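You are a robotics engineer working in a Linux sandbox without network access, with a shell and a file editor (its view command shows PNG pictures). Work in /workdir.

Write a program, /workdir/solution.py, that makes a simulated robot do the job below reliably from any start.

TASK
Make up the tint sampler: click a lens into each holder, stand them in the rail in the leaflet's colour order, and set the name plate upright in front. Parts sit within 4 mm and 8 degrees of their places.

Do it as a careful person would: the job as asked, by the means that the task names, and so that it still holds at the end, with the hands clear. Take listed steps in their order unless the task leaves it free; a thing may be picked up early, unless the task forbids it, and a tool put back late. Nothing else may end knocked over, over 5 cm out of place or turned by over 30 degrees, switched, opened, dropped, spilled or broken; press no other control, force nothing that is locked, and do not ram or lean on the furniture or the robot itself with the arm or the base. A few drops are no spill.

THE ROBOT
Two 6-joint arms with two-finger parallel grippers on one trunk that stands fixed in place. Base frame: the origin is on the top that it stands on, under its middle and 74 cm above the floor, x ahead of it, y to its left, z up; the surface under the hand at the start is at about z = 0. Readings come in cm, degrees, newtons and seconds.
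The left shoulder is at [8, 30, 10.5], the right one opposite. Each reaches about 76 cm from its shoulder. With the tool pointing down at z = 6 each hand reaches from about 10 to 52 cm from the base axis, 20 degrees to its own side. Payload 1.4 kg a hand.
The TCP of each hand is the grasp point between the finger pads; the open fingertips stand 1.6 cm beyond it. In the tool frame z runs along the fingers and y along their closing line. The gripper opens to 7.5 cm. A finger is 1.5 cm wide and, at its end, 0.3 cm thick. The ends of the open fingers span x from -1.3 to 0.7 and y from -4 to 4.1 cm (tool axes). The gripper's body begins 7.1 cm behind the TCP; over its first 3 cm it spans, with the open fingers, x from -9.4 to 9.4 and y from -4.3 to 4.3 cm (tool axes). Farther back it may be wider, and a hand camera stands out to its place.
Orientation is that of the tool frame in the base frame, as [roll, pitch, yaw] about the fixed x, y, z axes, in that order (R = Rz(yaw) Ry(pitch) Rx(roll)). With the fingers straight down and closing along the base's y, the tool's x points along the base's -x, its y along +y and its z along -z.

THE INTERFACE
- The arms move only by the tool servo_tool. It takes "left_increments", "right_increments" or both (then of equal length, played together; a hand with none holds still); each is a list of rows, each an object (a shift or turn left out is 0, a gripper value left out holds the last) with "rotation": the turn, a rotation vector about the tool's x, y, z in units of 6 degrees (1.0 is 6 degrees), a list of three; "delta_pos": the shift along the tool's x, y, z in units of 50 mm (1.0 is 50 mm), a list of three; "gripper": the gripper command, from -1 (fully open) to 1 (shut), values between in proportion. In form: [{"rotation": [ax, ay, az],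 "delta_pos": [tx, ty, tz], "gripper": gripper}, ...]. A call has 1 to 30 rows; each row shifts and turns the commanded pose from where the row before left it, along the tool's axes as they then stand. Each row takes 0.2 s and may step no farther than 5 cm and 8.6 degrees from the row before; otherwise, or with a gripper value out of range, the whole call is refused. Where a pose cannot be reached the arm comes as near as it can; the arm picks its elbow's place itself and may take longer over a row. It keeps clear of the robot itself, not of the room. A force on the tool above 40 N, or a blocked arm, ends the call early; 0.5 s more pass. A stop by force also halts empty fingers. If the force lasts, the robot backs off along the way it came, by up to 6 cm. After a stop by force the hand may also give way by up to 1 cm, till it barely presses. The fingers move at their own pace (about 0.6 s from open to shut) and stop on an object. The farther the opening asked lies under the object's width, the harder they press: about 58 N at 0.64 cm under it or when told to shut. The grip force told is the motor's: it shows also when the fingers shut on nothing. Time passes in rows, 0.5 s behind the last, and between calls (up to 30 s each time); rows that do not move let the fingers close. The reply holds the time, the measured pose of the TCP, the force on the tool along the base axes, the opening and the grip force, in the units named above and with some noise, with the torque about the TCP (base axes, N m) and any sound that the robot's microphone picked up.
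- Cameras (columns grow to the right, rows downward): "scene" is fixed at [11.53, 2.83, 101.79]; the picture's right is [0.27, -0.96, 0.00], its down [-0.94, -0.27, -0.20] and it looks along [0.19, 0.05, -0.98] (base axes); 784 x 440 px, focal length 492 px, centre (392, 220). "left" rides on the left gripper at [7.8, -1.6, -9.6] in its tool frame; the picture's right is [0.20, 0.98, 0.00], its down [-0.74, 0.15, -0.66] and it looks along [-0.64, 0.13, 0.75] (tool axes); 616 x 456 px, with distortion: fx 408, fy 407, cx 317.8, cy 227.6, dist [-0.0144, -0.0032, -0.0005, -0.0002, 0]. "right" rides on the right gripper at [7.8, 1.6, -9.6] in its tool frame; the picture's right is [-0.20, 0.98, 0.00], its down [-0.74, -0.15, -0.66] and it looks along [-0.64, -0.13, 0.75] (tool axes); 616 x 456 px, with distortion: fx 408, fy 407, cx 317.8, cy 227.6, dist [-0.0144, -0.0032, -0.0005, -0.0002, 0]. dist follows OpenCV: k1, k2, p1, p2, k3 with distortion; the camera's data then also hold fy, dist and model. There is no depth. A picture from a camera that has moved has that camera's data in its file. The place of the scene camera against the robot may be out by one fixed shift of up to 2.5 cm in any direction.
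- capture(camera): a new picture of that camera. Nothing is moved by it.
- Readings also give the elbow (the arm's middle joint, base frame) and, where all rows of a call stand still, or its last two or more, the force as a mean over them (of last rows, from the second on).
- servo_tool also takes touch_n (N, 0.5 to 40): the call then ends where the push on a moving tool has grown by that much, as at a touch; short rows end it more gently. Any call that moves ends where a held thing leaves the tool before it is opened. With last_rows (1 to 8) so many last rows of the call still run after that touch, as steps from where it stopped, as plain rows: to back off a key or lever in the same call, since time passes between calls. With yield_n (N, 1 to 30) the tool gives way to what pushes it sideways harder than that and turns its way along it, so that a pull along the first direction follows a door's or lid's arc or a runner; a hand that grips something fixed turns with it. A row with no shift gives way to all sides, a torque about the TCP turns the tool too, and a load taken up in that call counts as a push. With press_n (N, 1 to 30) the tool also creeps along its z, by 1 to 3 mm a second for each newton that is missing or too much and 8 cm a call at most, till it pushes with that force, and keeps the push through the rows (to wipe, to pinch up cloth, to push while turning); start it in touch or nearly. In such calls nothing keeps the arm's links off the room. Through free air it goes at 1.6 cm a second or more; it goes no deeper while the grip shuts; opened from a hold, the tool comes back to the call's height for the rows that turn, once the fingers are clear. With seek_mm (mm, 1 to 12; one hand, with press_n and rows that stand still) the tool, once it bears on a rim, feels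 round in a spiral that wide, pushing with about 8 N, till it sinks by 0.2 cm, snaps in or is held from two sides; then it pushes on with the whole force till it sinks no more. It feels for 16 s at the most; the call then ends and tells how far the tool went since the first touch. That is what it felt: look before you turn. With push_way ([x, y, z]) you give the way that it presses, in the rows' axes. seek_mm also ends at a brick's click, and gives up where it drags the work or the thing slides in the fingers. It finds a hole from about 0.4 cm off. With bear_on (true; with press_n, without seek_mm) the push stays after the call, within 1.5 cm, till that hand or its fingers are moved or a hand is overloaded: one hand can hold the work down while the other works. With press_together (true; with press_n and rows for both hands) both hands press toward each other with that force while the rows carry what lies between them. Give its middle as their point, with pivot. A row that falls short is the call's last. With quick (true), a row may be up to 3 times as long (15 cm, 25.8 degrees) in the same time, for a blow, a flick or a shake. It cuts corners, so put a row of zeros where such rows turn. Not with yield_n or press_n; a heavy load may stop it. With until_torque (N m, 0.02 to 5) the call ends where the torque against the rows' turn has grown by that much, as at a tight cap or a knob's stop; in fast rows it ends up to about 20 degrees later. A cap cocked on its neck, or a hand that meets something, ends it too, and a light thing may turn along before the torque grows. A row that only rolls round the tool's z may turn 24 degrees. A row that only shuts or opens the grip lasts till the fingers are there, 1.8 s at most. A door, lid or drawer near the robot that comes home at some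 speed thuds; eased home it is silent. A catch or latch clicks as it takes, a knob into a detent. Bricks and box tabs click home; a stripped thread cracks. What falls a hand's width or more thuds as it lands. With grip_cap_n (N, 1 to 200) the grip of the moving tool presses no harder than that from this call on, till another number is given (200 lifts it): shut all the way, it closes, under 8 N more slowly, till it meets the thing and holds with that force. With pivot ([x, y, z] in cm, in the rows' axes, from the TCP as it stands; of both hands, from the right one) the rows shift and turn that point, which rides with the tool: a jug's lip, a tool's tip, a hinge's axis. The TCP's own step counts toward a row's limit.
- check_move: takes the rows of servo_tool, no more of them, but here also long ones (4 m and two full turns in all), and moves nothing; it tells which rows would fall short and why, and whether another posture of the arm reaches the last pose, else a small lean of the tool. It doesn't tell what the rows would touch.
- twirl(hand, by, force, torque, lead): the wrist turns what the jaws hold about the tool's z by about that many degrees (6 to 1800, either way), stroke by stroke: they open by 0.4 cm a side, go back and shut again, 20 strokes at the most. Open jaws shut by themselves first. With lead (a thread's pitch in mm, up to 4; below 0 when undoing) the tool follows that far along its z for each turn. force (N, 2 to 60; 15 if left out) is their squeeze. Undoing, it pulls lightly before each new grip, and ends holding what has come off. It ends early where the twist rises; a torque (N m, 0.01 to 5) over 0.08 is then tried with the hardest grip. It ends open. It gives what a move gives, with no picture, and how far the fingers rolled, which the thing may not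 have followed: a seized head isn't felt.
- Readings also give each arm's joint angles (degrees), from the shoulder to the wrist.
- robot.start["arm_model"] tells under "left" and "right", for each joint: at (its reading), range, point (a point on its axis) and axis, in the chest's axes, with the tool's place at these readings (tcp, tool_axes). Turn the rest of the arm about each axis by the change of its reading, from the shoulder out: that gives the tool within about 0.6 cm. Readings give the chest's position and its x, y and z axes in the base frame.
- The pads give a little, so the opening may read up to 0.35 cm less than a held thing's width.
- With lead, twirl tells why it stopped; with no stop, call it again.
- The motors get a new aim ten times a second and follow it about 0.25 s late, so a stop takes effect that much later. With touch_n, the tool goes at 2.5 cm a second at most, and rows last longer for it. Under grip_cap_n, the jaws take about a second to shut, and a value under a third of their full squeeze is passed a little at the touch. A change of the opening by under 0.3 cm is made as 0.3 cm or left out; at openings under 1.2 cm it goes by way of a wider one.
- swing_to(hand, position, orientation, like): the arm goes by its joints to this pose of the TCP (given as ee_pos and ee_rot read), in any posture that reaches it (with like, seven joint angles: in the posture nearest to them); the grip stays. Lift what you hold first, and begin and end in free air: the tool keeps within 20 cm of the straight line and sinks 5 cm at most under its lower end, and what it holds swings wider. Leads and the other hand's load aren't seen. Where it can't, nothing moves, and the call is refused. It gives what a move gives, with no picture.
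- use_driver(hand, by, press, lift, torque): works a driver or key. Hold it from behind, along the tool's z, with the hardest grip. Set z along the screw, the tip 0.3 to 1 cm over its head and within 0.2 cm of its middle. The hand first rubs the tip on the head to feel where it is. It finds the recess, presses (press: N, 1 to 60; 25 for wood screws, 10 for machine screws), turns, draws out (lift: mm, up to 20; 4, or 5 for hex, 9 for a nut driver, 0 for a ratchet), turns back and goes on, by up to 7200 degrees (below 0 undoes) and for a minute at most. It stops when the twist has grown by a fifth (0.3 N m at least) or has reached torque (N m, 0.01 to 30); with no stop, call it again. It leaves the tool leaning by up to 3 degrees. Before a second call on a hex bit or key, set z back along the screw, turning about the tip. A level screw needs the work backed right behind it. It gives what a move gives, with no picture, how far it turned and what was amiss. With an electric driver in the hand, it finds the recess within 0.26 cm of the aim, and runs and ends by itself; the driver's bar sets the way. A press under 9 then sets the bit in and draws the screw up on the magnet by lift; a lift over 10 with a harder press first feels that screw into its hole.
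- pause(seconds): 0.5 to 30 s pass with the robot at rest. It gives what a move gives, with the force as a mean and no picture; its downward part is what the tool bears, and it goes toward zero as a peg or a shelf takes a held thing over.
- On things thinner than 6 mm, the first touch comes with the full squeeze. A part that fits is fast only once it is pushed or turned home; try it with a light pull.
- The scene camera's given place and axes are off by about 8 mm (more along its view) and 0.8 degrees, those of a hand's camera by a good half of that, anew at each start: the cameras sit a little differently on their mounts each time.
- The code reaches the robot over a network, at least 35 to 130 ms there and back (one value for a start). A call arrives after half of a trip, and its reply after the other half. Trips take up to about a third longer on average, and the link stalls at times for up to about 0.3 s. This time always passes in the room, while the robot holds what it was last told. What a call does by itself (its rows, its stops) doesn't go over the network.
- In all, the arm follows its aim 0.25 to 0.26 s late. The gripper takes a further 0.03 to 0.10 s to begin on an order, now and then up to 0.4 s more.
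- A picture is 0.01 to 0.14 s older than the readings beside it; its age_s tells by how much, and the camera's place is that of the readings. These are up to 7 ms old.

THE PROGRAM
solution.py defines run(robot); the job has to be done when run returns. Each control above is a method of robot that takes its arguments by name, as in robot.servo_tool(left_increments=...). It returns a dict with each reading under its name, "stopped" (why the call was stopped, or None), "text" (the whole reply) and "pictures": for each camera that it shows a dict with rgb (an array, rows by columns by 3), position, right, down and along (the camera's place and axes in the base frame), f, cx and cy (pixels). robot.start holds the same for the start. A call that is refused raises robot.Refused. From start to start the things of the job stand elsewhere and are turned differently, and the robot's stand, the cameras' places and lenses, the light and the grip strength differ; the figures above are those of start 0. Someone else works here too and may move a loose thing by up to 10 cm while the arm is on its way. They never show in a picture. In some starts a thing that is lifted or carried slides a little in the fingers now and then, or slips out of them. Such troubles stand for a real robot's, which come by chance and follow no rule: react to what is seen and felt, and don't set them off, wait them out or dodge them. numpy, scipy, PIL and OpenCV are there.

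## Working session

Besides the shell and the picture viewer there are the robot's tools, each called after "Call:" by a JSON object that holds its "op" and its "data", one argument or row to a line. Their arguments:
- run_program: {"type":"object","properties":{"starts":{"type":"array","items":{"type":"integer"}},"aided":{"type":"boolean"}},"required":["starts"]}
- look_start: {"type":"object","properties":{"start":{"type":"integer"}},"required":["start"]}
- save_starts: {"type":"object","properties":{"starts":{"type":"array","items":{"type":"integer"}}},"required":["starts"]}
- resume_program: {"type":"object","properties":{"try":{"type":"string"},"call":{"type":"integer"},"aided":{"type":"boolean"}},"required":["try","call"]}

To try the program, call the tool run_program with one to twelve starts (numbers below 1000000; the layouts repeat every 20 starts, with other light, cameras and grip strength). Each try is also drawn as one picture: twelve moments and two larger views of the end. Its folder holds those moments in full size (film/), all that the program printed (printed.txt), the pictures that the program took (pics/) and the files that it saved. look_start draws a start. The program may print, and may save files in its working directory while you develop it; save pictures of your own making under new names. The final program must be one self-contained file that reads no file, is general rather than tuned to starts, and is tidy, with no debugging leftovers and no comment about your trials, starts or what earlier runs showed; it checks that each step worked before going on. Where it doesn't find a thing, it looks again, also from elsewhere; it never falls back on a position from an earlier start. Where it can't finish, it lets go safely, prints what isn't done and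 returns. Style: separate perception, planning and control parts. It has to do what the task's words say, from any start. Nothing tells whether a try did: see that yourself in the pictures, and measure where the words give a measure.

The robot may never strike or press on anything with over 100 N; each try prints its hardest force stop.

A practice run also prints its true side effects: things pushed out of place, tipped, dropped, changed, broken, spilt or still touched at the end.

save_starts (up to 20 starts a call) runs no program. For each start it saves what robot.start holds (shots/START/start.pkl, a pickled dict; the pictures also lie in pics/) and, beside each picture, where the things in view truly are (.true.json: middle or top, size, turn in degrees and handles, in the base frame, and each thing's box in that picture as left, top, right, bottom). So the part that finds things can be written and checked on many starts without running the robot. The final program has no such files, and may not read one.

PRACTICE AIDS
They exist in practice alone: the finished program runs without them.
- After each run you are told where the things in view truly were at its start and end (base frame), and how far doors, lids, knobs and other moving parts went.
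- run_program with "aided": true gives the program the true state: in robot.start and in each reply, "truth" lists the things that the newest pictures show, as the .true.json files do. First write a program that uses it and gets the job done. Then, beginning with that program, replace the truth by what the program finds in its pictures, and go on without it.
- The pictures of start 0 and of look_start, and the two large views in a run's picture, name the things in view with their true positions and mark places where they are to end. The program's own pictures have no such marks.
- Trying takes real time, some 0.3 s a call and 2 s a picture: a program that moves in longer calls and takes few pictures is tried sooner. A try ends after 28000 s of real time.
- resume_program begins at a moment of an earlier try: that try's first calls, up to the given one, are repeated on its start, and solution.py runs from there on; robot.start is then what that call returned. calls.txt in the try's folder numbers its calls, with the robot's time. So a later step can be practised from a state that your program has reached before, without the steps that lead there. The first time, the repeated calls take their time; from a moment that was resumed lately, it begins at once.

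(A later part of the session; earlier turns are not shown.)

```bash
cd /workdir/dev; cat p4_find.py
```

```text
# ======================================================================================
# Perception: finding things
# ======================================================================================

CHART_CELL = 0.2
CHART_AREA = ((-34.0, 12.0), (-50.0, 50.0))
FIRM_HOLD = (0.03, 0.02, 0.015, 0.3, 0.2, 0.3)
LOOSE_HOLD = (0.4, 0.02, 0.4, 0.5, 6.0, 0.5)
LYING_SLACK = (0.1, 0.1, 0.0, 0.0, 0.0, 1.0)
STAND_SLACK = (0.05, 0.05, 0.0, 0.0, 0.0, 0.1)
TOUCHED_STAND_SLACK = (0.2, 0.1, 0.0, 0.0, 0.0, 0.6)
JUST_OVER_RING = 3.5
DEEPER_ON_BOARD = 1.4
SAME_TINT = 0.45


class Sighting:
    """A picture, and the true pose of the camera that took it."""

    def __init__(self, view, camera):
        self.view, self.camera = view, camera

    def read(self, image, points):
        """An image's values where these points are seen; NaN where they are not."""
        pixels = self.view.project(carry(inverse(self.camera), points))
        values = self.view.sample(image, pixels)
        values[~self.view.shows(pixels)] = np.nan
        return values


def level_grid(xs, ys, z):
    return np.stack(np.meshgrid(xs, ys, [z], indexing='ij'), -1)[:, :, 0]


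def rough_stand_pose(sightings):
    """Where a pale board with a wooden stand on it, on a wooden table, matches the pictures best."""
    grid = level_grid(np.arange(0.0, 75.0), np.arange(-75.0, 75.0), BOARD_TOP + 0.5)
    neutral = np.zeros(grid.shape[:2])
    for sighting in sightings:
        colour = sighting.read(cv2.GaussianBlur(sighting.view.smooth, (0, 0), 3), grid) + 5
        near = np.linalg.norm(grid - sighting.camera[:3, 3], axis=-1) < 45
        neutral += near * np.nan_to_num(np.clip((colour[..., 2] / colour[..., 0] - 0.68) / 0.15, -1, 1))
    offsets = level_grid(np.arange(-45.0, 46.0), np.arange(-55.0, 56.0), 0.0)
    best = (-np.inf, None)
    for yaw in range(-24, 25, 3):
        x, y = np.moveaxis(offsets @ turn(Z * yaw), -1, 0)[:2]
        on_board = (np.abs(x + STAND_BEHIND_BOARD_MIDDLE) < BOARD_HALF[0]) & (np.abs(y) < BOARD_HALF[1])
        at_stand = (x > -BASE_HALF[0]) & (np.abs(y) < BASE_HALF[1])
        may_be_leaflet = x > BOARD_HALF[0] - STAND_BEHIND_BOARD_MIDDLE + 3
        weight = 1.0 * (on_board & ~at_stand) + 0.5 * may_be_leaflet
        merit = cv2.filter2D(neutral, -1, weight, borderType=cv2.BORDER_CONSTANT)
        row, column = np.unravel_index(merit.argmax(), merit.shape)
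        best = max(best, (merit.max(), flat_pose(*grid[row, column, :2], 0.0, yaw)), key=lambda option: option[0])
    return best[1]


def likely_poses(sighting, shape, z, count):
    """The level poses at this height where the shape's probes show the most contrast, best first."""
    xs, ys = (np.arange(low, high, CHART_CELL) for low, high in CHART_AREA)
    grid = level_grid(xs, ys, z + shape.probes[0, 0, 2])
    chart = sighting.read(cv2.GaussianBlur(sighting.view.paleness, (0, 0), 1.5), grid)
    seen = np.isfinite(chart)
    if not seen.any():
        return []
    part = np.ix_(seen.any(1), seen.any(0))
    grid, chart = grid[part], chart[part]
    rim = int(np.abs(shape.probes).max() / CHART_CELL) + 8
    padded = np.pad(chart, rim, constant_values=np.nan)
    merit, best_yaw = np.zeros(chart.shape), np.zeros(chart.shape)
    for yaw in shape.yaws:
        total = np.zeros(chart.shape, np.float32)
        for pair in np.round(shape.probes @ turn(Z * yaw).T / CHART_CELL).astype(int) + rim:
            dark, pale = (padded[i:i + chart.shape[0], j:j + chart.shape[1]] for i, j, _ in pair)
            rise = np.clip(pale - dark, -0.5, 0.5)
            np.add(total, rise, out=total, where=np.isfinite(rise))
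        best_yaw[total > merit] = yaw
        merit = np.maximum(merit, total)
    merit = cv2.GaussianBlur(merit, (0, 0), 1.0) / len(shape.probes)
    peaks = np.argwhere((merit == ndimage.maximum_filter(merit, 15)) & (merit > 0.12))
    peaks = sorted(map(tuple, peaks), key=lambda peak: -merit[peak])[:count]
    return [flat_pose(*grid[peak][:2], z, best_yaw[peak]) for peak in peaks]


class Thing(Body):
    """A loose thing.  Its kind tells how many there are, and at which heights they may lie."""

    def __init__(self, shape, frame):
        super().__init__(shape, frame, LYING_SLACK)
        self.tints = []
        self.slot = None
        self.placed = False
        self.lost = False
        self.troubles = 0

    @property
    def tint(self):
        return np.median(self.tints, axis=0)

    def share_in(self, sighting):
        """How much of the thing lies in the free part of a picture."""
        return np.isfinite(sighting.read(sighting.view.paleness, carry(self.frame, self.shape.probes[:, 0]))).mean()

    def stands_out(self, sighting):
        dark, pale = sighting.read(sighting.view.paleness, carry(self.frame, self.shape.probes)).T
        return np.sum(pale - dark > 0.08) > 0.75 * np.isfinite(pale - dark).sum()

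    def is_confirmed(self):
        """Whether the latest look showed it where it is believed to be."""
        return not self.lost and self.seen >= 15 and self.support >= 0.5

    def found_as(self, body, slack):
        self.frame, self.seen, self.support = body.frame, body.seen, body.support
        self.slack = np.array(slack)
        self.lost = self.placed = False

    def middle(self):
        return carry(self.frame, self.shape.probes[:, 0].mean(0))


class Lens(Thing):
    name, count, bare = 'lens', SLOTS, LensShape()
    heights = (PEDESTAL_TOP + LENS_THICKNESS / 2, BOARD_TOP + LENS_THICKNESS / 2)
    sure_support = 0.85


class Holder(Thing):
    name, count, bare, filled = 'holder', SLOTS, HolderShape(False), HolderShape(True)
    heights = (BOARD_TOP,)
    sure_support = 0.82
    slack_in_slot = (0.15, 0.05, 0.1, 0.0, 1.5, 1.0)
    seated = (0.3, 0.5, 0.7, 6.0, 6.0, 6.0)
    lens, clicked = None, False


class Plate(Thing):
    name, count, bare = 'name plate', 1, PlateShape()
    heights = (BOARD_TOP,)
    sure_support = 0.75
    slack_in_slot = (0.1, 0.05, 0.1, 1.5, 1.0, 1.0)
    seated = (0.4, 0.4, 0.3, 6.0, 6.0, 6.0)


def things_in(sighting, kind, shape, known):
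    """The things of a kind and shape that a picture shows clearly, other than the known bodies."""
    found = []
    reach = (1.2, 1.4, 0, 0, 0, 6) if kind is Plate else (0.6, 0.6, 0, 0, 0, 6)
    for z in kind.heights:
        for frame in likely_poses(sighting, shape, z, kind.count + 2):
            thing = kind(shape, frame)
            if thing.share_in(sighting) < 0.8 or any(is_same_place(thing, other) for other in known):
                continue
            thing.frame = nudged(frame, coarse_nudge(sighting.view, sighting.camera, thing, reach, known))
            for reaches in ((6, 4, 3), (2,)):
                fit_bodies(sighting.view, sighting.camera, None, [thing], reaches, known)
            if thing.seen >= 25 and thing.support > kind.sure_support and thing.stands_out(sighting):
                found.append(thing)
    distinct = []
    for thing in sorted(found, key=lambda thing: -thing.support):
        if not any(is_same_place(thing, other) for other in distinct):
            distinct.append(thing)
    return distinct


def is_same_place(thing, other):
    comparable = type(thing) is type(other) or (isinstance(thing, Lens) and isinstance(other, Holder))
    return comparable and np.linalg.norm((thing.frame - other.frame)[:2, 3]) < 3.0


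def fit_landmarks(view, camera, bodies):
    """The camera's pose that fits these bodies best, from a rough one."""
    certainty = np.diag(np.array([2.0, 2.0, 1.5, 4.0, 4.0, 4.0]) ** -2.0)
    fits = []
    for shift in (np.zeros(3), X, -X, Y, -Y):
        start = shifted(camera, 1.5 * shift)
        start = nudged(start, coarse_shift(view, start, bodies, 60, rolls=(-4, -2, 0, 2, 4)))
        fitted, information = fit_bodies(view, camera, certainty, bodies, (20, 14, 12, 9, 6, 4, 3, 2), start=start)
        seen = sum(body.seen for body in bodies)
        fits.append((sum(body.seen * body.support for body in bodies) / max(seen, 1), seen, fitted, information))
    return max(fits, key=lambda fit: fit[0])


def fit_camera(view, expected, covariance, bodies, hiders):
    """The camera's pose by the known bodies, and the information about it; None if they do not fit the picture."""
    fits = []
    for search, rolls, reaches in ((0, (), (8, 5, 3, 2)), (20, (-1, 0, 1), (8, 5, 3, 2)),
                                   (60, (-4, -2, 0, 2, 4), (14, 12, 9, 6, 4, 3, 2))):
        trials = [Body(body.shape, body.frame, body.slack) for body in bodies]
        start = nudged(expected, coarse_shift(view, expected, trials, search, hiders, rolls)) if search else None
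        certainty = np.linalg.inv((9 + search) * covariance)
        camera, information = fit_bodies(view, expected, certainty, trials, reaches, hiders, start)
        seen = np.array([body.seen for body in trials])
        fitting = seen * [body.support for body in trials]
        gone = np.argmax((seen - fitting) * [body.slack.any() and body.support < 0.4 for body in trials])
        kept = (np.arange(len(trials)) != gone) | (gone == 0)
        support = fitting.sum() / max(1, seen.sum())
        if fitting[kept].sum() > max(12, 0.65 * seen[kept].sum()):
            fits.append((support - 0.02 * np.sqrt(search / 2), camera, information))
            if support > 0.8:
                break
    return max(fits, key=lambda fit: fit[0])[1:] if fits else None


def tint_of(sighting, thing):
    """How much red, green and blue a lens, loose or in a holder, takes out of the board's white."""
    radii = (1.5, 1.65, 1.8) if isinstance(thing, Lens) else (0.4, 0.8, 1.2)
    height = 0.0 if isinstance(thing, Lens) else RING_LEDGE
    inside, around = (sighting.read(sighting.view.smooth, carry(thing.frame, points)) for points in (
        np.concatenate([circle(radius, 16)[0] + Z * height for radius in radii]), circle(4.0, 48)[0]))
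    around = around[np.isfinite(around[:, 0])]
    palest = around[around.min(1) >= np.percentile(around.min(1), 60)]
    tint = np.log(np.median(palest, axis=0) + 5) - np.log(np.nanmedian(inside, axis=0) + 5)
    return tint if thing.frame[2, 3] > PEDESTAL_TOP else tint / DEEPER_ON_BOARD


def tint_distance(first, second):
    """How unlike two tints are; the hue counts for more than the depth."""
    difference = first - second
    return np.linalg.norm(difference - 0.6 * difference.mean(-1, keepdims=True), axis=-1)


def tint_mismatch(known, seen):
    """How far a tint is from a known one, which may look a little deeper or paler."""
    depth = np.clip(seen @ known / max(known @ known, 1e-6), 0.75, 1.3)
    return np.linalg.norm(seen - depth * known)


def shows_lens(tint, lens):
    return tint_mismatch(lens.tint, tint) < min(SAME_TINT, np.linalg.norm(tint))


def fit_load(view, mount, load):
    """How a held thing sits in the fingers: as it did, unless the picture shows that it has slid."""
    fits = []
    for slack, search in ((FIRM_HOLD, None), (LOOSE_HOLD, None), (LOOSE_HOLD, (1.0, 0, 0.8, 0, 15, 0))):
        trial = Body(load.shape, load.frame, slack)
        if search:
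            trial.frame = nudged(load.frame, coarse_nudge(view, mount, trial, search))
        for reaches in ((8, 5, 3), (2,)) if slack is LOOSE_HOLD else ((3, 2),):
            fit_bodies(view, mount, None, [trial], reaches)
        fits.append((trial.support - 0.08 * len(fits), trial))
        if trial.support > 0.85:
            break
    return max(fits, key=lambda fit: fit[0])[1]


# ======================================================================================
# Perception: what is known about the bench
# ======================================================================================

class Bench:
    """The stand, the loose things and their props, kept up to date by every look."""

    def __init__(self):
        self.board = Body(BoardShape(), np.eye(4))
        self.stand = Body(StandShape(), np.eye(4), STAND_SLACK)
        self.things = []
        self.props = []
        self.held = None

    def all(self, kind):
        return [thing for thing in self.things if isinstance(thing, kind)]

    def resting(self):
        return [thing for thing in self.things if thing is not self.held and not thing.lost]

    def bodies(self):
        return [self.stand] + self.resting() + self.props

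    def obstacles(self):
        """All that the arms keep clear of.  A lost thing may be standing in its slot."""
        goals = [(thing, self.goal_of(thing)) for thing in self.things if thing.lost]
        return self.bodies() + [Body(thing.shape, goal) for thing, goal in goals if goal is not None]

    def missing(self, kind):
        """How many things of a kind have not been seen yet."""
        inside_holders = sum(holder.lens is not None for holder in self.all(Holder)) if kind is Lens else 0
        return kind.count - len(self.all(kind)) - inside_holders

    def goal_of(self, thing):
        """Where a thing has to end, or None while it is not ready for that."""
        if isinstance(thing, Plate):
            return self.stand.frame @ PLATE_PLACE
        is_ready = isinstance(thing, Holder) and thing.clicked
        return self.stand.frame @ slot_place(thing.lens.slot) if is_ready else None

    def is_home(self, thing):
        turns = (0, 180) if isinstance(thing, Plate) else (0,)
        return thing.placed and not thing.lost and any(
            (np.abs(step_between(self.goal_of(thing) @ flat_pose(0, 0, 0, yaw), thing.frame)) < thing.seated).all()
            for yaw in turns)

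    def fill(self, holder, lens):
        self.things.remove(lens)
        lens.lost = False
        holder.lens, holder.shape, holder.tints = lens, Holder.filled, [lens.tint]

    def empty(self, holder):
        holder.lens.lost = True
        self.things.append(holder.lens)
        holder.lens, holder.shape, holder.tints, holder.clicked = None, Holder.bare, [np.zeros(3)], False

    def first_look(self, arm):
        """Tie an arm's estimate to the stand.  False if the picture does not show the stand clearly."""
        landmarks = [self.board, Body(self.stand.shape, self.stand.frame)]
        support, seen, camera, information = fit_landmarks(arm.view(), arm.true.camera(), landmarks)
        spread = np.sqrt(np.diag(np.linalg.inv(information + 1e-4 * np.eye(6))))
        if support < 0.78 or seen < 120 or spread[:3].max() > 0.25:
            return False
        arm.true.correct(camera, information)
        return True

    def look(self, arm):
        """Take a picture, learn from it where the arm and the things are, and note what has gone."""
        view = arm.view()
        if arm.load is not None:
            self.watch_load(arm, view)
        landmarks = [self.board, self.stand] + self.resting()
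        fit = fit_camera(view, arm.true.camera(), arm.true.camera_covariance(), landmarks, self.props)
        if fit is None:
            return None
        arm.true.correct(*fit)
        sighting = Sighting(view, arm.true.camera())
        self.track_stand(sighting)
        self.track_things(sighting)
        self.search(sighting)
        return sighting

    def watch_load(self, arm, view):
        """Measure how the held thing sits in the fingers, then hide it from the rest of the look.

        A lens just over a dark ring has no clear outline, and is not measured there.
        """
        if not isinstance(self.held, Lens) or (arm.tool() @ arm.load.frame)[2, 3] > JUST_OVER_RING:
            load = fit_load(view, arm.true.mount, arm.load)
            arm.load.support = load.support
            if load.support > 0.5:
                arm.load.frame = load.frame
        for solid in arm.load.shape.solids:
            view.block(carry(inverse(arm.true.mount) @ arm.load.frame, solid.corners))

    def track_stand(self, sighting):
        """The stand is not fixed to the board.  Follow it, together with what stands in it."""
        view, camera, stand, hiders = sighting.view, sighting.camera, self.stand, self.resting() + self.props
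        before = stand.frame
        fit_bodies(view, camera, None, [stand], (6, 3, 2), hiders)
        if stand.seen >= 80 and stand.support < 0.7:
            shoved = Body(stand.shape, before, TOUCHED_STAND_SLACK)
            shoved.frame = nudged(before, coarse_nudge(view, camera, shoved, (1.0, 0.5, 0, 0, 0, 2.5), hiders))
            fit_bodies(view, camera, None, [shoved], (4, 3, 2), hiders)
            if shoved.support > stand.support + 0.15:
                stand.frame, stand.support = shoved.frame, shoved.support
        if stand.seen < 60 or stand.support < 0.6:
            stand.frame = before
        elif stand.support > 0.75:
            stand.slack = np.array(STAND_SLACK)
        for thing in self.things:
            if thing.placed:
                thing.frame = stand.frame @ inverse(before) @ thing.frame

    def note_touch(self):
        self.stand.slack = np.array(TOUCHED_STAND_SLACK)

    def track_things(self, sighting):
        things = self.resting()
        frames = [thing.frame for thing in things]
        fit_bodies(sighting.view, sighting.camera, None, things, (6, 3, 2), [self.stand] + self.props)
        for thing, frame in zip(things, frames):
            if not thing.is_confirmed():
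                thing.frame = frame
                thing.lost = thing.support < 0.35 and thing.seen >= 25 and thing.share_in(sighting) > 0.6
            elif thing.placed and thing.seen * thing.support < 35:
                thing.frame = frame
            elif isinstance(thing, Lens) and thing.share_in(sighting) > 0.9:
                thing.tints.append(tint_of(sighting, thing))

    def search(self, sighting):
        """Take in the lost things, and those not seen before, that a picture shows."""
        for thing in [thing for thing in self.things if thing.lost]:
            if isinstance(thing, Lens):
                self.search_holders(sighting, thing)
            elif self.goal_of(thing) is not None:
                self.search_slot(sighting, thing)
        for kind in (Holder, Lens, Plate):
            wanted = [thing.shape for thing in self.all(kind) if thing.lost] + [kind.bare] * self.missing(kind)
            for shape in dict.fromkeys(wanted):
                for thing in things_in(sighting, kind, shape, self.bodies()):
                    if kind is not Plate:
                        thing.tints.append(tint_of(sighting, thing))
                    if not self.recognise(thing) and self.missing(kind):
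                        self.admit(thing)

    def search_holders(self, sighting, lens):
        """A lens that has slipped may have fallen into a ring."""
        for holder in self.all(Holder):
            if holder.lens is None and holder.is_confirmed() and holder.share_in(sighting) > 0.9 \
                    and shows_lens(tint_of(sighting, holder), lens):
                return self.fill(holder, lens)

    def search_slot(self, sighting, thing):
        """Take in a holder or plate if it stands in its slot."""
        trial = Body(thing.shape, self.goal_of(thing), 3 * np.array(thing.slack_in_slot))
        fit_bodies(sighting.view, sighting.camera, None, [trial], (12, 8, 5, 3, 2), self.bodies())
        if trial.seen >= 40 and trial.support > 0.7:
            thing.found_as(trial, thing.slack_in_slot)
            thing.placed = True

    def recognise(self, found):
        """Give a lost thing the place of this one, if it looks the same."""
        def unlikeness(thing):
            return tint_mismatch(thing.tint, found.tint) if thing.tints else 0.0

        lost = [thing for thing in self.all(type(found)) if thing.lost and unlikeness(thing) < SAME_TINT]
        if lost:
            thing = min(lost, key=lambda thing: 30 * unlikeness(thing) + np.linalg.norm(thing.middle() - found.middle()))
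            thing.found_as(found, LYING_SLACK)
        return bool(lost)

    def admit(self, thing):
        """Take in a new thing, and the prop that it comes on."""
        self.things.append(thing)
        foot = thing.frame @ pose(place=Z * (BOARD_TOP - thing.frame[2, 3]))
        if isinstance(thing, Lens) and thing.frame[2, 3] > PEDESTAL_TOP:
            self.props.append(Body(PropShape(disc(PEDESTAL_RADIUS, 0.0, PEDESTAL_TOP - BOARD_TOP)), foot))
        if isinstance(thing, Plate):
            corners = box_corners(*np.outer(REST_HALF, (-1, 1)), (0.0, REST_HEIGHT))
            self.props.append(Body(PropShape(Solid(corners)), foot))
```

```bash
cd /workdir/dev; cat p6_plan.py p65_moves.py
```

```text
# ======================================================================================
# Planning: postures and routes
# ======================================================================================

DOWN = np.diag([-1.0, 1.0, -1.0])
LANE_X = -7.4
SHOULDER_HEIGHT = 10.5


def tool_pose(place, yaw=0.0, pitch=0.0):
    """Fingers down, then leaning forward by the pitch, then turned by the yaw."""
    return pose(turn(Z * yaw) @ turn(-Y * pitch) @ DOWN, place)


def bearing(arm, place):
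    """The yaw of a place as seen from an arm's shoulder, and its distance."""
    offset = (place - arm.true.foot[:3, 3])[:2]
    return float(np.degrees(np.arctan2(offset[1], offset[0]))), float(np.linalg.norm(offset))


def strain_of(arm, joints):
    """How awkward a posture is: near a joint's end or near the arm's own shoulder.  Infinite if too much so."""
    chain = arm.chain
    tool = shifted(chain.forward(joints)[0], -chain.shoulder)
    camera = (tool @ arm.true.mount)[:3, 3]
    room = np.linalg.norm(camera - Z * min(camera[2], SHOULDER_HEIGHT))
    margin = min(chain.margin(joints), (joints[2] - chain.limits[2, 0]) / 3)
    if margin < 2.5 or room < 9.6 or np.linalg.norm(tool[:2, 3]) < 13.5:
        return np.inf
    return (max(0.0, 10 - margin) / 5) ** 2 + max(0.0, 11 - room) ** 2


def posture_for(arm, tool):
    """Joint angles that put the tool there, and their strain."""
    yaw, distance = bearing(arm, tool[:3, 3])
    if not 12 < distance < 68:
        return None, np.inf
    guess = arm.chain.home.copy()
    guess[0] += yaw - yaw_of(arm.true.foot)
    guess[5] += wrapped(yaw - yaw_of(tool[:, 1:]) + 90)
    joints = solve_joints(arm.true.tool_and_slopes, tool, guess)
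    return joints, np.inf if joints is None else strain_of(arm, joints)


def distance_to(points, bodies):
    least = np.inf
    for body in bodies:
        own = carry(inverse(body.frame), points)
        least = min([least] + [solid.distance(own) for solid in body.shape.solids])
    return least


def clearance(points, bodies):
    """How far these points keep from the bodies, the board and the leaflet's side of the table."""
    behind_board = BOARD_HALF[0] - STAND_BEHIND_BOARD_MIDDLE + 3.0
    return min(points[:, 2].min() - BOARD_TOP, (behind_board + 0.3 * points[:, 2] - points[:, 0]).min(),
               distance_to(points, bodies))


def load_points(load):
    if load is None:
        return np.zeros((0, 3))
    corners = np.concatenate([solid.corners for solid in load.shape.solids])
    return carry(load.frame, np.r_[corners, [corner + (other - corner) * share for corner, other in
                                             zip(corners[:4], corners[4:8]) for share in (0.25, 0.5, 0.75)]])


def leg_between(arm, first, second, pace):
    """Postures that take the tool straight from one posture's place to another's, or None."""
    start, end = (arm.true.tool_and_slopes(joints)[0] for joints in (first, second))
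    count = int(max(1, np.ceil(np.linalg.norm((end - start)[:3, 3]) / pace), np.ceil(np.abs(second - first).max() / 6)))
    postures = []
    for share in np.arange(1, count + 1) / count:
        guess = first + share * (second - first)
        tool = pose(arm.true.tool_and_slopes(guess)[0][:3, :3], (start + share * (end - start))[:3, 3])
        joints = solve_joints(arm.true.tool_and_slopes, tool, guess)
        if joints is None or arm.chain.margin(joints) < 1.0:
            return None
        postures.append(joints)
    return postures


def route_to(arm, target, bodies, gap, pace=1.6):
    """Postures that lead to the target clear of everything.  A load goes low, and round the stand if it can."""
    start = arm.tool()
    points = np.r_[hand_points(gap), load_points(arm.load)]
    ends = [clearance(carry(tool, points), bodies) for tool in (start, target)]

    def is_clear(joints):
        tool = arm.true.tool_and_slopes(joints)[0]
        needed = [room - 0.1 + 0.25 * np.linalg.norm((tool - end)[:3, 3]) for room, end in zip(ends, (start, target))]
        near_start = np.abs(joints - arm.true.joints).max() < 10
        return (near_start or strain_of(arm, joints) < np.inf) and \
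            clearance(carry(tool, points), bodies) > min([1.2] + needed)

    def cost(keys):
        places = np.array([key[:3, 3] for key in keys])
        along = np.concatenate([np.linspace(first, second, 12) for first, second in zip(places, places[1:])])
        over_stand = (along[1:, 0] > -BASE_HALF[0] - 2) & (np.abs(along[1:, 1]) < BASE_HALF[1] + 2)
        return np.linalg.norm(np.diff(along, axis=0), axis=1) @ (1 + 3 * over_stand * (arm.load is not None))

    options = []
    for height, lane in itertools.product((0.0, 7.0, 9.0, 12.0), (None, LANE_X, 2 * LANE_X)):
        first, last = (shifted(end, Z * max(0.0, height - end[2, 3])) for end in (start, target))
        vias = [] if lane is None else [shifted(end, X * min(0.0, lane - end[0, 3])) for end in (first, last)]
        options.append([start, first] + vias + [last, target])
    for keys in sorted(options, key=cost):
        route = [arm.true.joints]
        for before, key in zip(keys, keys[1:]):
            if np.abs(key - before).max() > 1e-6:
                joints = posture_for(arm, key)[0]
                leg = None if joints is None else leg_between(arm, route[-1], joints, pace)
                if leg is None or not all(map(is_clear, leg)):
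                    break
                route += leg + leg[-1:]
        else:
            return route[1:-1] or route
    raise Trouble(f'the {arm.side} arm has no clear way to {target[:3, 3].round(1)}')


def viewpoint(arm, place, bodies, swing=0.0, distance=12.0):
    """A pose from which the arm's camera has this place in the free part of its picture, or None."""
    yaw = bearing(arm, place)[0]
    for pitch, extra in itertools.product((0, 10, -10, 25, 40), (0, 30, -30, 60, -60)):
        tool = tool_pose(place, yaw + swing + extra, pitch) @ pose(place=(2.2, 0.0, -distance))
        points = carry(tool, np.r_[hand_points(0.0), load_points(arm.load)])
        if posture_for(arm, tool)[1] < 2 and clearance(points, bodies) > 2:
            return tool
    return None


# ======================================================================================
# Planning: grips, and who takes what where
# ======================================================================================

Hold = namedtuple('Hold', 'open_gap held_gaps release_gap')
HOLDS = {Lens: Hold(6.0, (3.6, 4.3), 5.2), Holder: Hold(3.2, (1.0, 1.55), 2.6), Plate: Hold(3.0, (0.08, 0.45), 1.6)}

# A move takes a thing, seen as turned by the spin, with the grip (the tool's pose in the thing's frame) to the goal.
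Move = namedtuple('Move', 'cost arm spin grip goal')
NO_MOVE = Move(np.inf, None, None, None, None)

PITCH_COSTS = {0: 0.0, -10: 0.3, 10: 0.4, 20: 1.5, -20: 2.5, 30: 4.0}
HOVER = 3.0
LENS_DROP = pose(place=(0.0, 0.0, HOLDER_THICKNESS + 0.51))
LENS_TOP = HOLDER_THICKNESS + 0.2
HANDLE_GRIP = 4.2 - HANDLE_END

# How a thing goes into its slot, in its own axes: its foot, its lean, the way up the slot, the way to push,
# and the offsets that it passes through.  A holder's foot runs down the back wall, and the push on it is
# steeper than the slot, so that it does not shove the stand.
Insertion = namedtuple('Insertion', 'foot lean up push approach entry descent bottom')
HOLDER_FOOT = -X * HANDLE_END
FOOT_TO_WALL = pose(place=HOLDER_FOOT) @ pose(turn(-Y * 1.2)) @ pose(place=-HOLDER_FOOT)
INSERTIONS = {
    Holder: Insertion(HOLDER_FOOT, FOOT_TO_WALL, X, -unit([1.0, 0.0, 0.36]), [(3.8, 0, 1.8), (3.7, 0, 0.45)],
                      (3.4, 0, 0.35), [(2.1, 0, 0.3), (1.6, 0, -0.25)], (0.0, 0, -0.25)),
    Plate: Insertion(np.zeros(3), np.eye(4), Z, -Z, [(0, 0, 1.5)], (0, 0, 1.3), [(0, 0, 0.4)], (0, 0, 0.0))}


def pinch(place, depth, pitch, yaw=0.0):
    """The tool's pose with the middle of its pads at this place, and its fingertips so far below."""
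    pad = carry(tool_pose((0, 0, 0), 0.0, pitch), polygon(PAD_OUTLINE, 0.02, closed=False)[0])
    level = pad[:, 2].min() + depth
    below = pad[pad[:, 2] <= level, 0]
    return flat_pose(*place, yaw) @ tool_pose((-(below.min() + below.max()) / 2, 0.0, -level), 0.0, pitch)


def grips_for(thing):
    """The ways to take a thing, each with its cost."""
    if isinstance(thing, Lens):
        depth = min(0.43, thing.frame[2, 3] - BOARD_TOP)
        return [(cost * 0.43 / depth, pinch((0, 0, 0), depth, pitch)) for pitch, cost in PITCH_COSTS.items()]
    if isinstance(thing, Holder):
        return [(cost + yaw / 180, pinch((HANDLE_GRIP, 0, HANDLE_TOP), 0.62, pitch, yaw))
                for pitch, cost in PITCH_COSTS.items() for yaw in (0, 180)]
    return [(cost / 2 + abs(along) / 4, pinch((along, 0, PLATE_HEIGHT), 1.6, pitch))
            for pitch, cost in PITCH_COSTS.items() for along in (0.0, -2.0, 2.0, -4.0, 4.0)]


def hover_over(frame):
    return frame @ pose(place=Z * HOVER)


def stations_at(frame):
    """The outermost poses that a thing has on its way to this place."""
    is_in_rail = frame[2, 0] > 0.5
    return [frame, hover_over(frame)] + [frame @ pose(place=INSERTIONS[Holder].approach[0])] * int(is_in_rail)


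class Planner:
    def __init__(self, arms, bench):
        self.arms, self.bench = arms, bench
        self.strains = {}
        self.chance = np.random.default_rng(0)

    def whim(self, thing):
        """A chance cost, so that a thing that has given trouble is tried in other ways."""
        return self.chance.uniform(0.0, 0.7 * thing.troubles)

    def strain(self, arm, tool):
        key = (arm.side, *np.round(tool[:3] * [10, 10, 10, 1]).ravel())
        if key not in self.strains:
            self.strains[key] = posture_for(arm, tool)[1]
        return self.strains[key]

    def effort(self, arm, frame, grip, gap, others):
        """The strain of gripping so at this place and over it; infinite if the fingers have no room."""
        strain = 0.0
        for station in stations_at(frame):
            if strain < np.inf:
                strain += self.strain(arm, station @ grip)
        if strain == np.inf:
            return strain
        points = carry(frame @ grip, hand_points(gap + 0.4))
        above_board = points + Z * max(0.0, BOARD_TOP - points[:, 2].min())
        return strain if clearance(above_board, others) > -0.05 else np.inf

    def easiest_spin(self, arm, kind, frame, grip, gap, others):
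        """The least effort over the turns that leave a thing the same, and that turn."""
        if kind is Lens:
            ahead = bearing(arm, frame[:3, 3])[0] - yaw_of(frame)
            spins = [(abs(extra) / 100, ahead + extra) for extra in (0, 30, -30, 60, -60, 90, -90)]
        else:
            spins = [(0.0, 0.0), (3.0, 180.0)] if kind is Plate else [(0.0, 0.0)]
        best = (np.inf, None)
        for cost, yaw in spins:
            if cost < best[0]:
                spin = flat_pose(0, 0, 0, yaw)
                cost += self.effort(arm, frame @ spin, grip, gap, others)
                best = min(best, (cost, spin), key=lambda option: option[0])
        return best

    def move(self, thing, goal, start=None):
        """The easiest way to bring a thing, from where it is or from this start, to the goal in one grip."""
        start = thing.frame if start is None else start
        kind, hold = type(thing), HOLDS[type(thing)]
        others = [body for body in self.bench.bodies() if body is not thing]
        best = NO_MOVE
        if thing is self.bench.held and start is thing.frame:
            arm = next(arm for arm in self.arms if arm.load is not None)
            putting, turned = self.easiest_spin(arm, kind, goal, inverse(arm.load.frame), hold.release_gap, others)
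            return Move(putting, arm, None, None, goal @ turned) if putting < np.inf else best
        for arm, (cost, grip) in itertools.product(self.arms, grips_for(thing)):
            distances = [bearing(arm, frame[:3, 3])[1] for frame in (start, goal)]
            cost += sum(distances) / 200 + self.whim(thing)
            if cost < best.cost and distances[0] < 60:
                taking, spin = self.easiest_spin(arm, kind, start, grip, hold.open_gap, others)
                if cost + taking < best.cost:
                    putting, turned = self.easiest_spin(arm, kind, goal, grip, hold.release_gap, others)
                    if cost + taking + putting < best.cost:
                        best = Move(cost + taking + putting, arm, spin, grip, goal @ turned)
        return best

    def free_places(self, thing):
        """Poses in which a thing can lie on the board well clear of all else, the nearest first."""
        others = [body for body in self.bench.bodies() if body is not thing]
        outline = thing.shape.probes[:, 1]
        yaws = (0, 75, -75, 105, -105) if isinstance(thing, Holder) else (0,)
        middle = pose(place=-thing.shape.probes[:, 0].mean(0) * [1, 1, 0])
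        places = [flat_pose(x, y, thing.heights[-1], yaw) @ middle
                  for x in (-11.0, -14.0, -17.0) for y in np.arange(-32.0, 33.0, 4.0) for yaw in yaws]
        for frame in sorted(places, key=lambda frame: np.linalg.norm((frame - thing.frame)[:2, 3])):
            points = carry(frame, outline)
            if points[:, 0].min() > -BOARD_HALF[0] - STAND_BEHIND_BOARD_MIDDLE and distance_to(points, others) > 0.8:
                yield frame

    def next_move(self, thing, goal):
        """The move to the goal, or else to a free place from which there is one; and whether it is the last."""
        direct = self.move(thing, goal)
        best = (direct.cost, direct)
        if not isinstance(thing, Plate):
            for frame in self.free_places(thing):
                if best[0] < 9.0:
                    break
                onward = self.move(thing, goal, frame)
                first = self.move(thing, frame) if onward.cost + 5 < best[0] else NO_MOVE
                best = min(best, (5 + first.cost + onward.cost, first), key=lambda option: option[0])
        if best[0] == np.inf:
            raise Trouble(f'no arm can bring the {thing.name} to its place')
        return best[1], best[1] is direct

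    def direct_move(self, thing, goal):
        move = self.move(thing, goal)
        if move is NO_MOVE:
            raise Trouble(f'no arm can reach the {thing.name}')
        return move

    def move_aside(self, thing):
        for frame in self.free_places(thing):
            move = self.move(thing, frame)
            if move is not NO_MOVE:
                return move
        raise Trouble(f'there is no free place for the {thing.name}')

    def next_pair(self, lenses, holders):
        """The held or else the easiest lens and its holder, when all are paired so that they are easy to bring."""
        costs = np.array([[min(20.0, self.move(lens, holder.frame @ LENS_DROP).cost)
                           + min(8.0, self.move(holder, self.bench.stand.frame @ slot_place(lens.slot)).cost)
                           for holder in holders] for lens in lenses])
        costs -= 100 * np.array([[lens is self.bench.held] for lens in lenses])
        i, j = min(zip(*linear_sum_assignment(costs)), key=lambda pair: costs[pair])
        return lenses[i], holders[j]

    def press(self, holder):
        """The arm to press on the middle of the holder's lens, the holder, and the tool's pose on it."""
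        options = []
        for arm, (pitch, cost) in itertools.product(self.arms, PITCH_COSTS.items()):
            grip = pinch((0, 0, 0), 0.02, pitch)
            others = [body for body in self.bench.bodies() if body is not holder]
            top = holder.frame @ pose(place=Z * LENS_TOP)
            effort, spin = self.easiest_spin(arm, Lens, top, grip, 0.0, others)
            if effort < np.inf:
                cost += effort + bearing(arm, top[:3, 3])[1] / 100 + 1.0 * arm.parked + self.whim(holder)
                options.append((cost, arm, holder, pose(place=Z * LENS_TOP) @ spin @ grip))
        if not options:
            raise Trouble('no arm can press on the lens')
        return min(options, key=lambda option: option[0])[1:]
```

```bash
cd /workdir/dev; cat p7_control.py; cat spy.py keep.py replay.py
```

```text
# ======================================================================================
# Control: moving an arm
# ======================================================================================

WIDEST_GAP = 7.5
PAD_GIVE = 0.05
ROWS_A_CALL = 30
FINE = (0.05, 0.05, 0.05, 0.7, 0.7, 0.7)
FAIR = (0.12, 0.12, 0.12, 1.2, 1.2, 1.2)
ROUGH = (0.3, 0.3, 0.3, 2.5, 2.5, 2.5)
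GRIPPING = (0.1, 0.1, 0.06, 1.0, 1.0, 1.2)
HELD_OFF = 0.5
JOINT_STIFFNESS = np.array([1.4, 1.4, 1.4, 0.175, 0.175, 0.175])  # N m a degree


class Trouble(Exception):
    """A step could not be done."""


def read_pose(reply, side):
    return pose(Rotation.from_euler('xyz', reply[side + '_ee_rot'], degrees=True).as_matrix(), reply[side + '_ee_pos'])


def rows_between(first, second, longest=4.8, widest=8.2):
    """Rows of the servo tool that lead from one commanded pose to another."""
    step = step_between(first, second)
    count = int(max(1, np.ceil(np.linalg.norm(step[:3]) / longest), np.ceil(np.linalg.norm(step[3:]) / widest)))
    return [{'delta_pos': (turn(step[3:] * i / count).T @ step[:3] / count / 5).tolist(),
             'rotation': (step[3:] / count / 6).tolist()} for i in range(count)]


class Friction:
    """How far each joint trails its command, and what kick frees it for a small step."""

    WIDTH = np.array([0.42, 1.08, 1.0, 0.68, 0.65, 0.58])
    LATE_ROWS = np.array([0.0, 0.0, 0.0, 1.2, 1.2, 1.2])
    SCATTER = 0.1
    KICK_YIELD = np.array([0.3, 0.35, 0.55, 0.4, 0.3, 0.35])
    LARGEST_KICK = 0.5

    def __init__(self):
        self.values = np.c_[np.zeros(6), self.WIDTH]
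        self.covariance = np.tile(np.diag([0.2, 0.12]) ** 2, (6, 1, 1))
        self.breakaway = np.tile([0.2, 0.6, 0.4, 0.3, 0.55, 0.3], (2, 1)).T

    def lead(self, way):
        return self.values[:, 0] + self.values[:, 1] * way

    def kick(self, change):
        """The lead that, kept up for one row, moves each joint by this much."""
        way = np.sign(change)
        return self.lead(way) + way * self.breakaway[range(6), (way > 0).astype(int)] + change / self.KICK_YIELD

    def doubt(self, degrees):
        self.covariance += np.diag([degrees, degrees / 2]) ** 2

    def learn_lead(self, way, lead):
        self.doubt(0.05)
        for j in np.flatnonzero(way):
            slope = np.array([1.0, way[j]])
            spread = self.covariance[j] @ slope
            gain = spread / (slope @ spread + 0.18 ** 2)
            self.values[j] += gain * np.clip(lead[j] - slope @ self.values[j], -0.6, 0.6)
            self.covariance[j] -= np.outer(gain, spread)

    def learn_kick(self, asked, moved):
        for j in np.flatnonzero(asked):
            way = np.sign(asked[j])
            lacking = np.clip(way * (asked[j] - moved[j]) / self.KICK_YIELD[j], -0.6, 0.6)
            self.breakaway[j, int(way > 0)] += 0.45 * lacking
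        self.breakaway = np.clip(self.breakaway, -0.3, 1.5)


class Arm:
    """One arm.  Its targets are true poses of the tool."""

    def __init__(self, robot, side):
        self.robot, self.side = robot, side
        self.outward = 1 if side == 'left' else -1
        self.chain = Chain(robot.start, side)
        self.command = read_pose(robot.start, side)
        self.true = TrueArm(self.chain, inverse(self.command) @ stated_camera_pose(robot.start['pictures'][side]))
        self.friction = Friction()
        self.aim = self.chain.home
        self.load = None
        self.parked = True
        self.heard = ''
        self.note(robot.start)

    def note(self, reply):
        coarse = np.array(reply[self.side + '_joint angles'])[self.chain.moving]
        fine = solve_joints(self.chain.tool_and_slopes, read_pose(reply, self.side), coarse)
        self.true.follow(coarse if fine is None else fine)
        self.gap = reply[self.side + '_finger_gap']
        self.force = np.array(reply.get(self.side + '_mean force', reply[self.side + '_force']))
        self.heard += str(reply.get('heard', ''))

    def tool(self):
        return self.true.tool()

    def send(self, aims, rest=0, gap=None):
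        """Command joint angles, a row each, then rest for some rows."""
        rows = []
        for aim in aims:
            command = self.chain.forward(aim)[0]
            rows += rows_between(self.command, command)
            self.command, self.aim = command, aim
        rows += [{} for _ in range(rest)]
        if gap is not None:
            rows[0]['gripper'] = float(np.clip(1 - 2 * gap / WIDEST_GAP, -1, 1))
        for first in range(0, len(rows), ROWS_A_CALL):
            try:
                reply = self.robot.servo_tool(**{self.side + '_increments': rows[first:first + ROWS_A_CALL]})
            except self.robot.Refused as refusal:
                raise Trouble(f'a move of the {self.side} arm was refused: {refusal}') from refusal
            self.note(reply)
            if reply['stopped'] or 'out of reach' in reply['text']:
                self.aim, self.command = self.true.joints, read_pose(reply, self.side)
                self.friction.doubt(0.7)
                raise Trouble(f"the {self.side} arm stopped: {reply['stopped'] or 'it fell short'}")

    def relax(self):
        """Give the command under which friction holds each joint best where it is."""
        self.send([self.true.joints + self.friction.lead(0)])

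    def set_gap(self, gap):
        self.relax()
        self.send([], 3, gap)

    def follow(self, route, rest=2, gap=None, free=True):
        """Go through joint angles, a row each, leading every joint by its friction and its lateness."""
        route = [self.true.joints] + list(route)
        ways = np.clip(np.diff(route, axis=0) / 0.03, -1, 1)
        aims = np.array([self.true.motor_angles(joints) + self.friction.lead(way)
                         for joints, way in zip(route, np.r_[ways[:1], ways])])
        rows = np.arange(len(aims))
        aims = np.array([np.interp(rows + late, rows, aim) for aim, late in zip(aims.T, Friction.LATE_ROWS)]).T
        self.send(aims, rest, gap)
        if free and rest:
            moving = np.abs(route[-1] - route[max(0, len(route) - 5)]) > 0.8
            self.friction.learn_lead(np.trunc(ways[-1]) * moving, self.aim - self.true.joints)

    def joints_for(self, tool, guess):
        joints = solve_joints(self.true.tool_and_slopes, tool, guess)
        if joints is None or self.chain.margin(joints) < 1.0:
            raise Trouble(f'the {self.side} arm cannot reach {tool[:3, 3].round(1)}')
        return joints

    def slide(self, target, pace=0.5, gap=None, free=True):
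        """Go straight to the target, by so many cm a row."""
        start, route = self.tool(), [self.true.joints]
        step = step_between(start, target)
        count = int(max(1, np.ceil(np.linalg.norm(step[:3]) / pace), np.ceil(np.linalg.norm(step[3:]) / pace / 2.5)))
        for i in range(count):
            route.append(self.joints_for(nudged(start, step * (i + 1) / count), route[-1]))
        self.follow(route[1:], 2, gap, free)

    def settle(self, target, tolerance=FINE, tries=12):
        """Nudge single joints till the tool is within the tolerance, given along and about its axes."""
        tolerance, distances = np.array(tolerance), []
        for _ in range(tries):
            tool, slopes = self.true.tool_and_slopes(self.true.joints)
            error = step_between(tool, target) / tolerance
            if np.abs(error).max() <= 1:
                break
            distances.append(np.linalg.norm((target - tool)[:3, 3]))
            if len(distances) > 3 and min(distances[-4:]) > HELD_OFF:
                self.friction.doubt(0.7)
                raise Trouble(f'something holds the {self.side} arm off its place')
            before = self.true.joints
            change = self.true.motor_angles(before + best_nudge(slopes / tolerance[:, None], error)) - before
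            kicked = np.abs(change) < Friction.LARGEST_KICK
            way = np.sign(change) * ~kicked
            last = before + change * ~kicked + self.friction.lead(way)
            self.send([np.where(kicked, before + self.friction.kick(change), last), last], int(way.any()))
            self.friction.learn_lead(way, self.aim - self.true.joints)
            self.friction.learn_kick(change * kicked, self.true.joints - before)

    def press(self, target, point, force):
        """Aim at the target, and beyond it by what makes this point of the tool push with the force.

        Returns where the point has got to, with the arm's bending allowed for.
        """
        joints = self.joints_for(target, self.true.joints)
        tool, axes, points = self.chain.forward(joints)
        own_force = tool[:3, :3] @ target[:3, :3].T @ force
        torques = (axes * np.cross(carry(tool, point) - points, own_force)).sum(1) / 100
        yields = torques / JOINT_STIFFNESS
        aim = joints + yields + self.friction.lead(np.clip(yields / 0.5, -1, 1))
        self.send([(self.aim + aim) / 2, aim], 2)
        return carry(self.true.tool_and_slopes(self.true.joints - TrueArm.GIVE * torques)[0], point)

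    def picture(self):
        return self.robot.capture(camera=self.side)['pictures'][self.side]

    def view(self):
        view = View(self.picture())
        block_fingers(view, self.true.mount, self.gap)
        return view

    def find_own_camera(self):
        """Measure the camera's place on the hand by the fingers.  False if they do not show clearly."""
        pictures = []
        for gap, squeeze in ((WIDEST_GAP, 0.0), (0.0, PAD_GIVE)):
            self.set_gap(gap)
            pictures.append((self.picture(), self.gap - squeeze))
        mount, support = fit_mount(pictures, self.true.mount)
        if support > 0.75:
            self.true.mount = mount
        return support > 0.75


def best_nudge(slopes, error):
    """The turn of some joints that should leave the least error, given that each one slips a little."""
    best = (np.inf, None)
    for chosen in itertools.product((False, True), repeat=6):
        if any(chosen):
            used = slopes[:, chosen]
            change = np.zeros(6)
            change[list(chosen)] = np.linalg.lstsq(used, error, rcond=None)[0]
            cost = np.sum((error - slopes @ change) ** 2) + Friction.SCATTER ** 2 * np.sum(used ** 2)
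            best = min(best, (cost, change), key=lambda option: option[0])
    return best[1]


import pickle,builtins,time
np.set_printoptions(precision=2,suppress=True,linewidth=200)
_np=0; _f=None; _job=None; _spy=None; _rec=[]
def L(*a):
    global _f
    _f=_f or open("log.txt","w"); builtins.print(f'[{len(_spy.log) if _spy else 0}]',*a,file=_f,flush=True)
def print(*a):
    L('PRINT',*a)
    global _np
    _np+=1
    if _np<7 or not a[0].startswith('Trouble'): builtins.print(f'[{len(_spy.log)}]',*a)
class Spy:
    def __init__(s,r): s.r=r; s.start=r.start; s.log=[]; s.Refused=r.Refused
    def __getattr__(s,n):
        f=getattr(s.r,n)
        def g(**k):
            o=f(**k); p=dict(o)
            if n=='capture': p['pictures']={c:{a:b for a,b in d.items() if a!='rgb'} for c,d in o['pictures'].items()}
            s.log.append((n,k,p))
            if o.get('stopped') or o.get('heard'): L('REPLY',o.get('stopped'),o.get('heard'))
            return o
        return g
def _d(x):
    if isinstance(x,Thing): return f'{x.name}{x.slot if not getattr(x,"lens",None) else x.lens.slot}@{x.frame[:3,3]}/{yaw_of(x.frame):.0f}'
    if isinstance(x,Arm): return x.side
    if isinstance(x,Move) and x.arm: return f'move({x.arm.side} {x.cost:.1f} pitch {"-" if x.grip is None else round(np.degrees(np.arcsin(-x.grip[2,0])))})'
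    if isinstance(x,np.ndarray) and x.shape==(4,4): return f'{x[:3,3]}/{yaw_of(x):.0f}'
    return '' if callable(x) else str(x)
def _wrap(cls,name,after=None,before=True):
    f=getattr(cls,name)
    def g(s,*a,**k):
        if before: L(name.upper(),*map(_d,a))
        r=f(s,*a,**k)
        if after: after(s,r,*a,**k)
        return r
    setattr(cls,name,g)
_wrap(Job,'carry_out'); _wrap(Job,'inspect',lambda s,r:[L(' final',_d(t),t.placed and step_between(s.bench.goal_of(t),t.frame),t.lost) for t in s.bench.things]+[L(' stand',_d(s.bench.stand.frame))])
_wrap(Hands,'push',lambda s,r,a,g:L(' short',round(r,2)),False)
for _n in ('push_home','pick_up','set_down','lay_in','click','insert','recover','park'): _wrap(Hands,_n)
_wrap(Bench,'search_slot',lambda s,r,g,t:L('  slot search',_d(t),t.lost,step_between(s.goal_of(t),t.frame),round(t.support,2),t.seen),False)
_wrap(Job,'find_again'); _wrap(Bench,'admit'); _wrap(Job,'read_leaflet',lambda s,r,_:L('slots',[_d(l) for l in s.bench.all(Lens)]))
_wrap(Bench,'recognise',lambda s,r,t:L(' recognise',_d(t),round(t.support,2),t.tints,r) if r or not s.missing(type(t)) else 0,False)
_wrap(Bench,'first_look',lambda s,r,a:L('first',a.side,r),False)
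_wrap(Arm,'find_own_camera',lambda s,r:L('mount',s.side,r),False)
_settle=Arm.settle
def _settle2(s,t,tol=FINE,*a):
    n=len(_spy.log); e=step_between(s.tool(),t); _settle(s,t,tol,*a)
    if len(_spy.log)>n: L(' settled',tol[0],'from',e[:3],'in',len(_spy.log)-n,'to',round(np.abs(step_between(s.tool(),t)/tol).max(),1))
Arm.settle=_settle2
_slide=Arm.slide
def _slide2(s,t,*a,**k):
    _slide(s,t,*a,**k); H=_job.hands; b=H.bench
    if b.held is not None and b.goal_of(b.held) is not None and np.linalg.norm(H.foot_in_slot(s))<4.5: L('  foot',H.foot_in_slot(s),'err',step_between(t,s.tool()),'F',s.force)
Arm.slide=_slide2
_init=Job.__init__
def _init2(s,r):
    global _job
    _init(s,r); _job=s
Job.__init__=_init2
_wrap(Arm,'press',lambda s,r,t,p,f:L(' press',round(np.linalg.norm(f)),'force',s.force,'off',carry(s.tool(),p)-carry(t,p),s.heard[-10:] if np.linalg.norm(f)>10 else ''),False)
_wrap(Hands,'let_go',lambda s,r,a:L(' let go',_d(r),'' if s.bench.goal_of(r) is None else step_between(s.bench.goal_of(r),r.frame)),False)
_wrap(Hands,'confirm',lambda s,r,a,t:L('  confirmed',_d(t),round(t.support,2),t.seen,step_between(s.bench.goal_of(t),t.frame) if t.placed else '',tint_of(r,t) if getattr(t,'lens',None) and t.frame[2,3]<2 else ''),False)
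_look=Bench.look
def _look2(s,arm):
    T=arm.tool(); ld=arm.load and arm.load.frame; st=[(t.name,t.frame,t.lost,t is s.held) for t in s.things]; cov=arm.true.camera_covariance()
    r=_look(s,arm)
    L('  look',arm.side,'FAILED' if r is None else step_between(T,arm.tool()),*(['load',step_between(ld,arm.load.frame),round(arm.load.support,2),round(arm.gap,2)] if arm.load else []),'stand',s.stand.frame[:2,3],round(yaw_of(s.stand.frame),2),round(s.stand.support,2),s.stand.seen,*['LOST '+_d(t) for t in s.things if t.lost])
    for t in s.things:
        if r is not None and t.placed and t.seen>=15: L('     placed',_d(t),step_between(s.goal_of(t),t.frame),round(t.support,2),t.seen)
    _rec.append(dict(stand=s.stand.frame,ok=r is not None,call=len(_spy.log),side=arm.side,before=T,tool=arm.tool(),cov=cov,mount=arm.true.mount,gap=arm.gap,load0=ld,load=arm.load and arm.load.frame,held=s.held and s.held.name,things0=st,things=[(t.name,t.frame,t.lost,t is s.held,getattr(t,'lens',None) is not None,t.support,t.seen) for t in s.things],props=[(p.shape.solids[0].corners,p.frame) for p in s.props]))
    return r
Bench.look=_look2
_run=run
def run(robot):
    global _spy
    _spy=Spy(robot); t0=time.process_time()
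    try: _run(_spy)
    finally:
        L('cpu',round(time.process_time()-t0)); pickle.dump((robot.start,_spy.log),open('log.pkl','wb')); pickle.dump(_rec,open('looks.pkl','wb'))

import io,os
def _shapes(job=None):
    d={'lens':Lens.bare,'holder':Holder.bare,'filled':Holder.filled,'plate':Plate.bare}
    if hasattr(Plate,'whole'): d['whole']=Plate.whole
    return d
class _P(pickle.Pickler):
    def persistent_id(s,o):
        if isinstance(o,(StandShape,BoardShape)): return type(o).__name__
        if type(o).__name__ in('Spy','Fake'): return 'robot'
        for k,v in _shapes().items():
            if o is v: return k
def _keep(job,call,folder='.'):
    job.planner.strains={}
    b=io.BytesIO(); _P(b).dump(job); os.makedirs(folder+'/states',exist_ok=True); open(f'{folder}/states/{call}.pkl','wb').write(b.getvalue())
import sys,glob,pickle,os,pc
d=glob.glob('../runs/*'+sys.argv[1])[-1]; F,log=pc.files(d); start,_=pickle.load(open(d+'/log.pkl','rb'))
import core; src=open('keep.py').read().replace("job.planner.strains={}","st=job.planner.strains; job.planner.strains={}").replace(".write(b.getvalue())",".write(b.getvalue()); job.planner.strains=st")
core.pickle=pickle; exec(src,core.__dict__)
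class Fake:
    class Refused(Exception): pass
    def __init__(s): s.start=start; s.n=0
    def capture(s,camera):
        s.n+=1; assert log[s.n-1][0]=='capture',s.n
        return {'pictures':{camera:pc.picture(F,log,s.n)}}
    def servo_tool(s,**k):
        s.n+=1; assert log[s.n-1][0]=='servo_tool' and [len(v) for v in k.values()]==[len(v) for v in log[s.n-1][1].values()],s.n
        return log[s.n-1][2]
f=Fake(); ns=core.Job.next_step
def ns2(s):
    core._keep(s,f.n,d)
    if f.n>int(sys.argv[2]): sys.exit()
    return ns(s)
core.Job.next_step=ns2; core.run(f)
```

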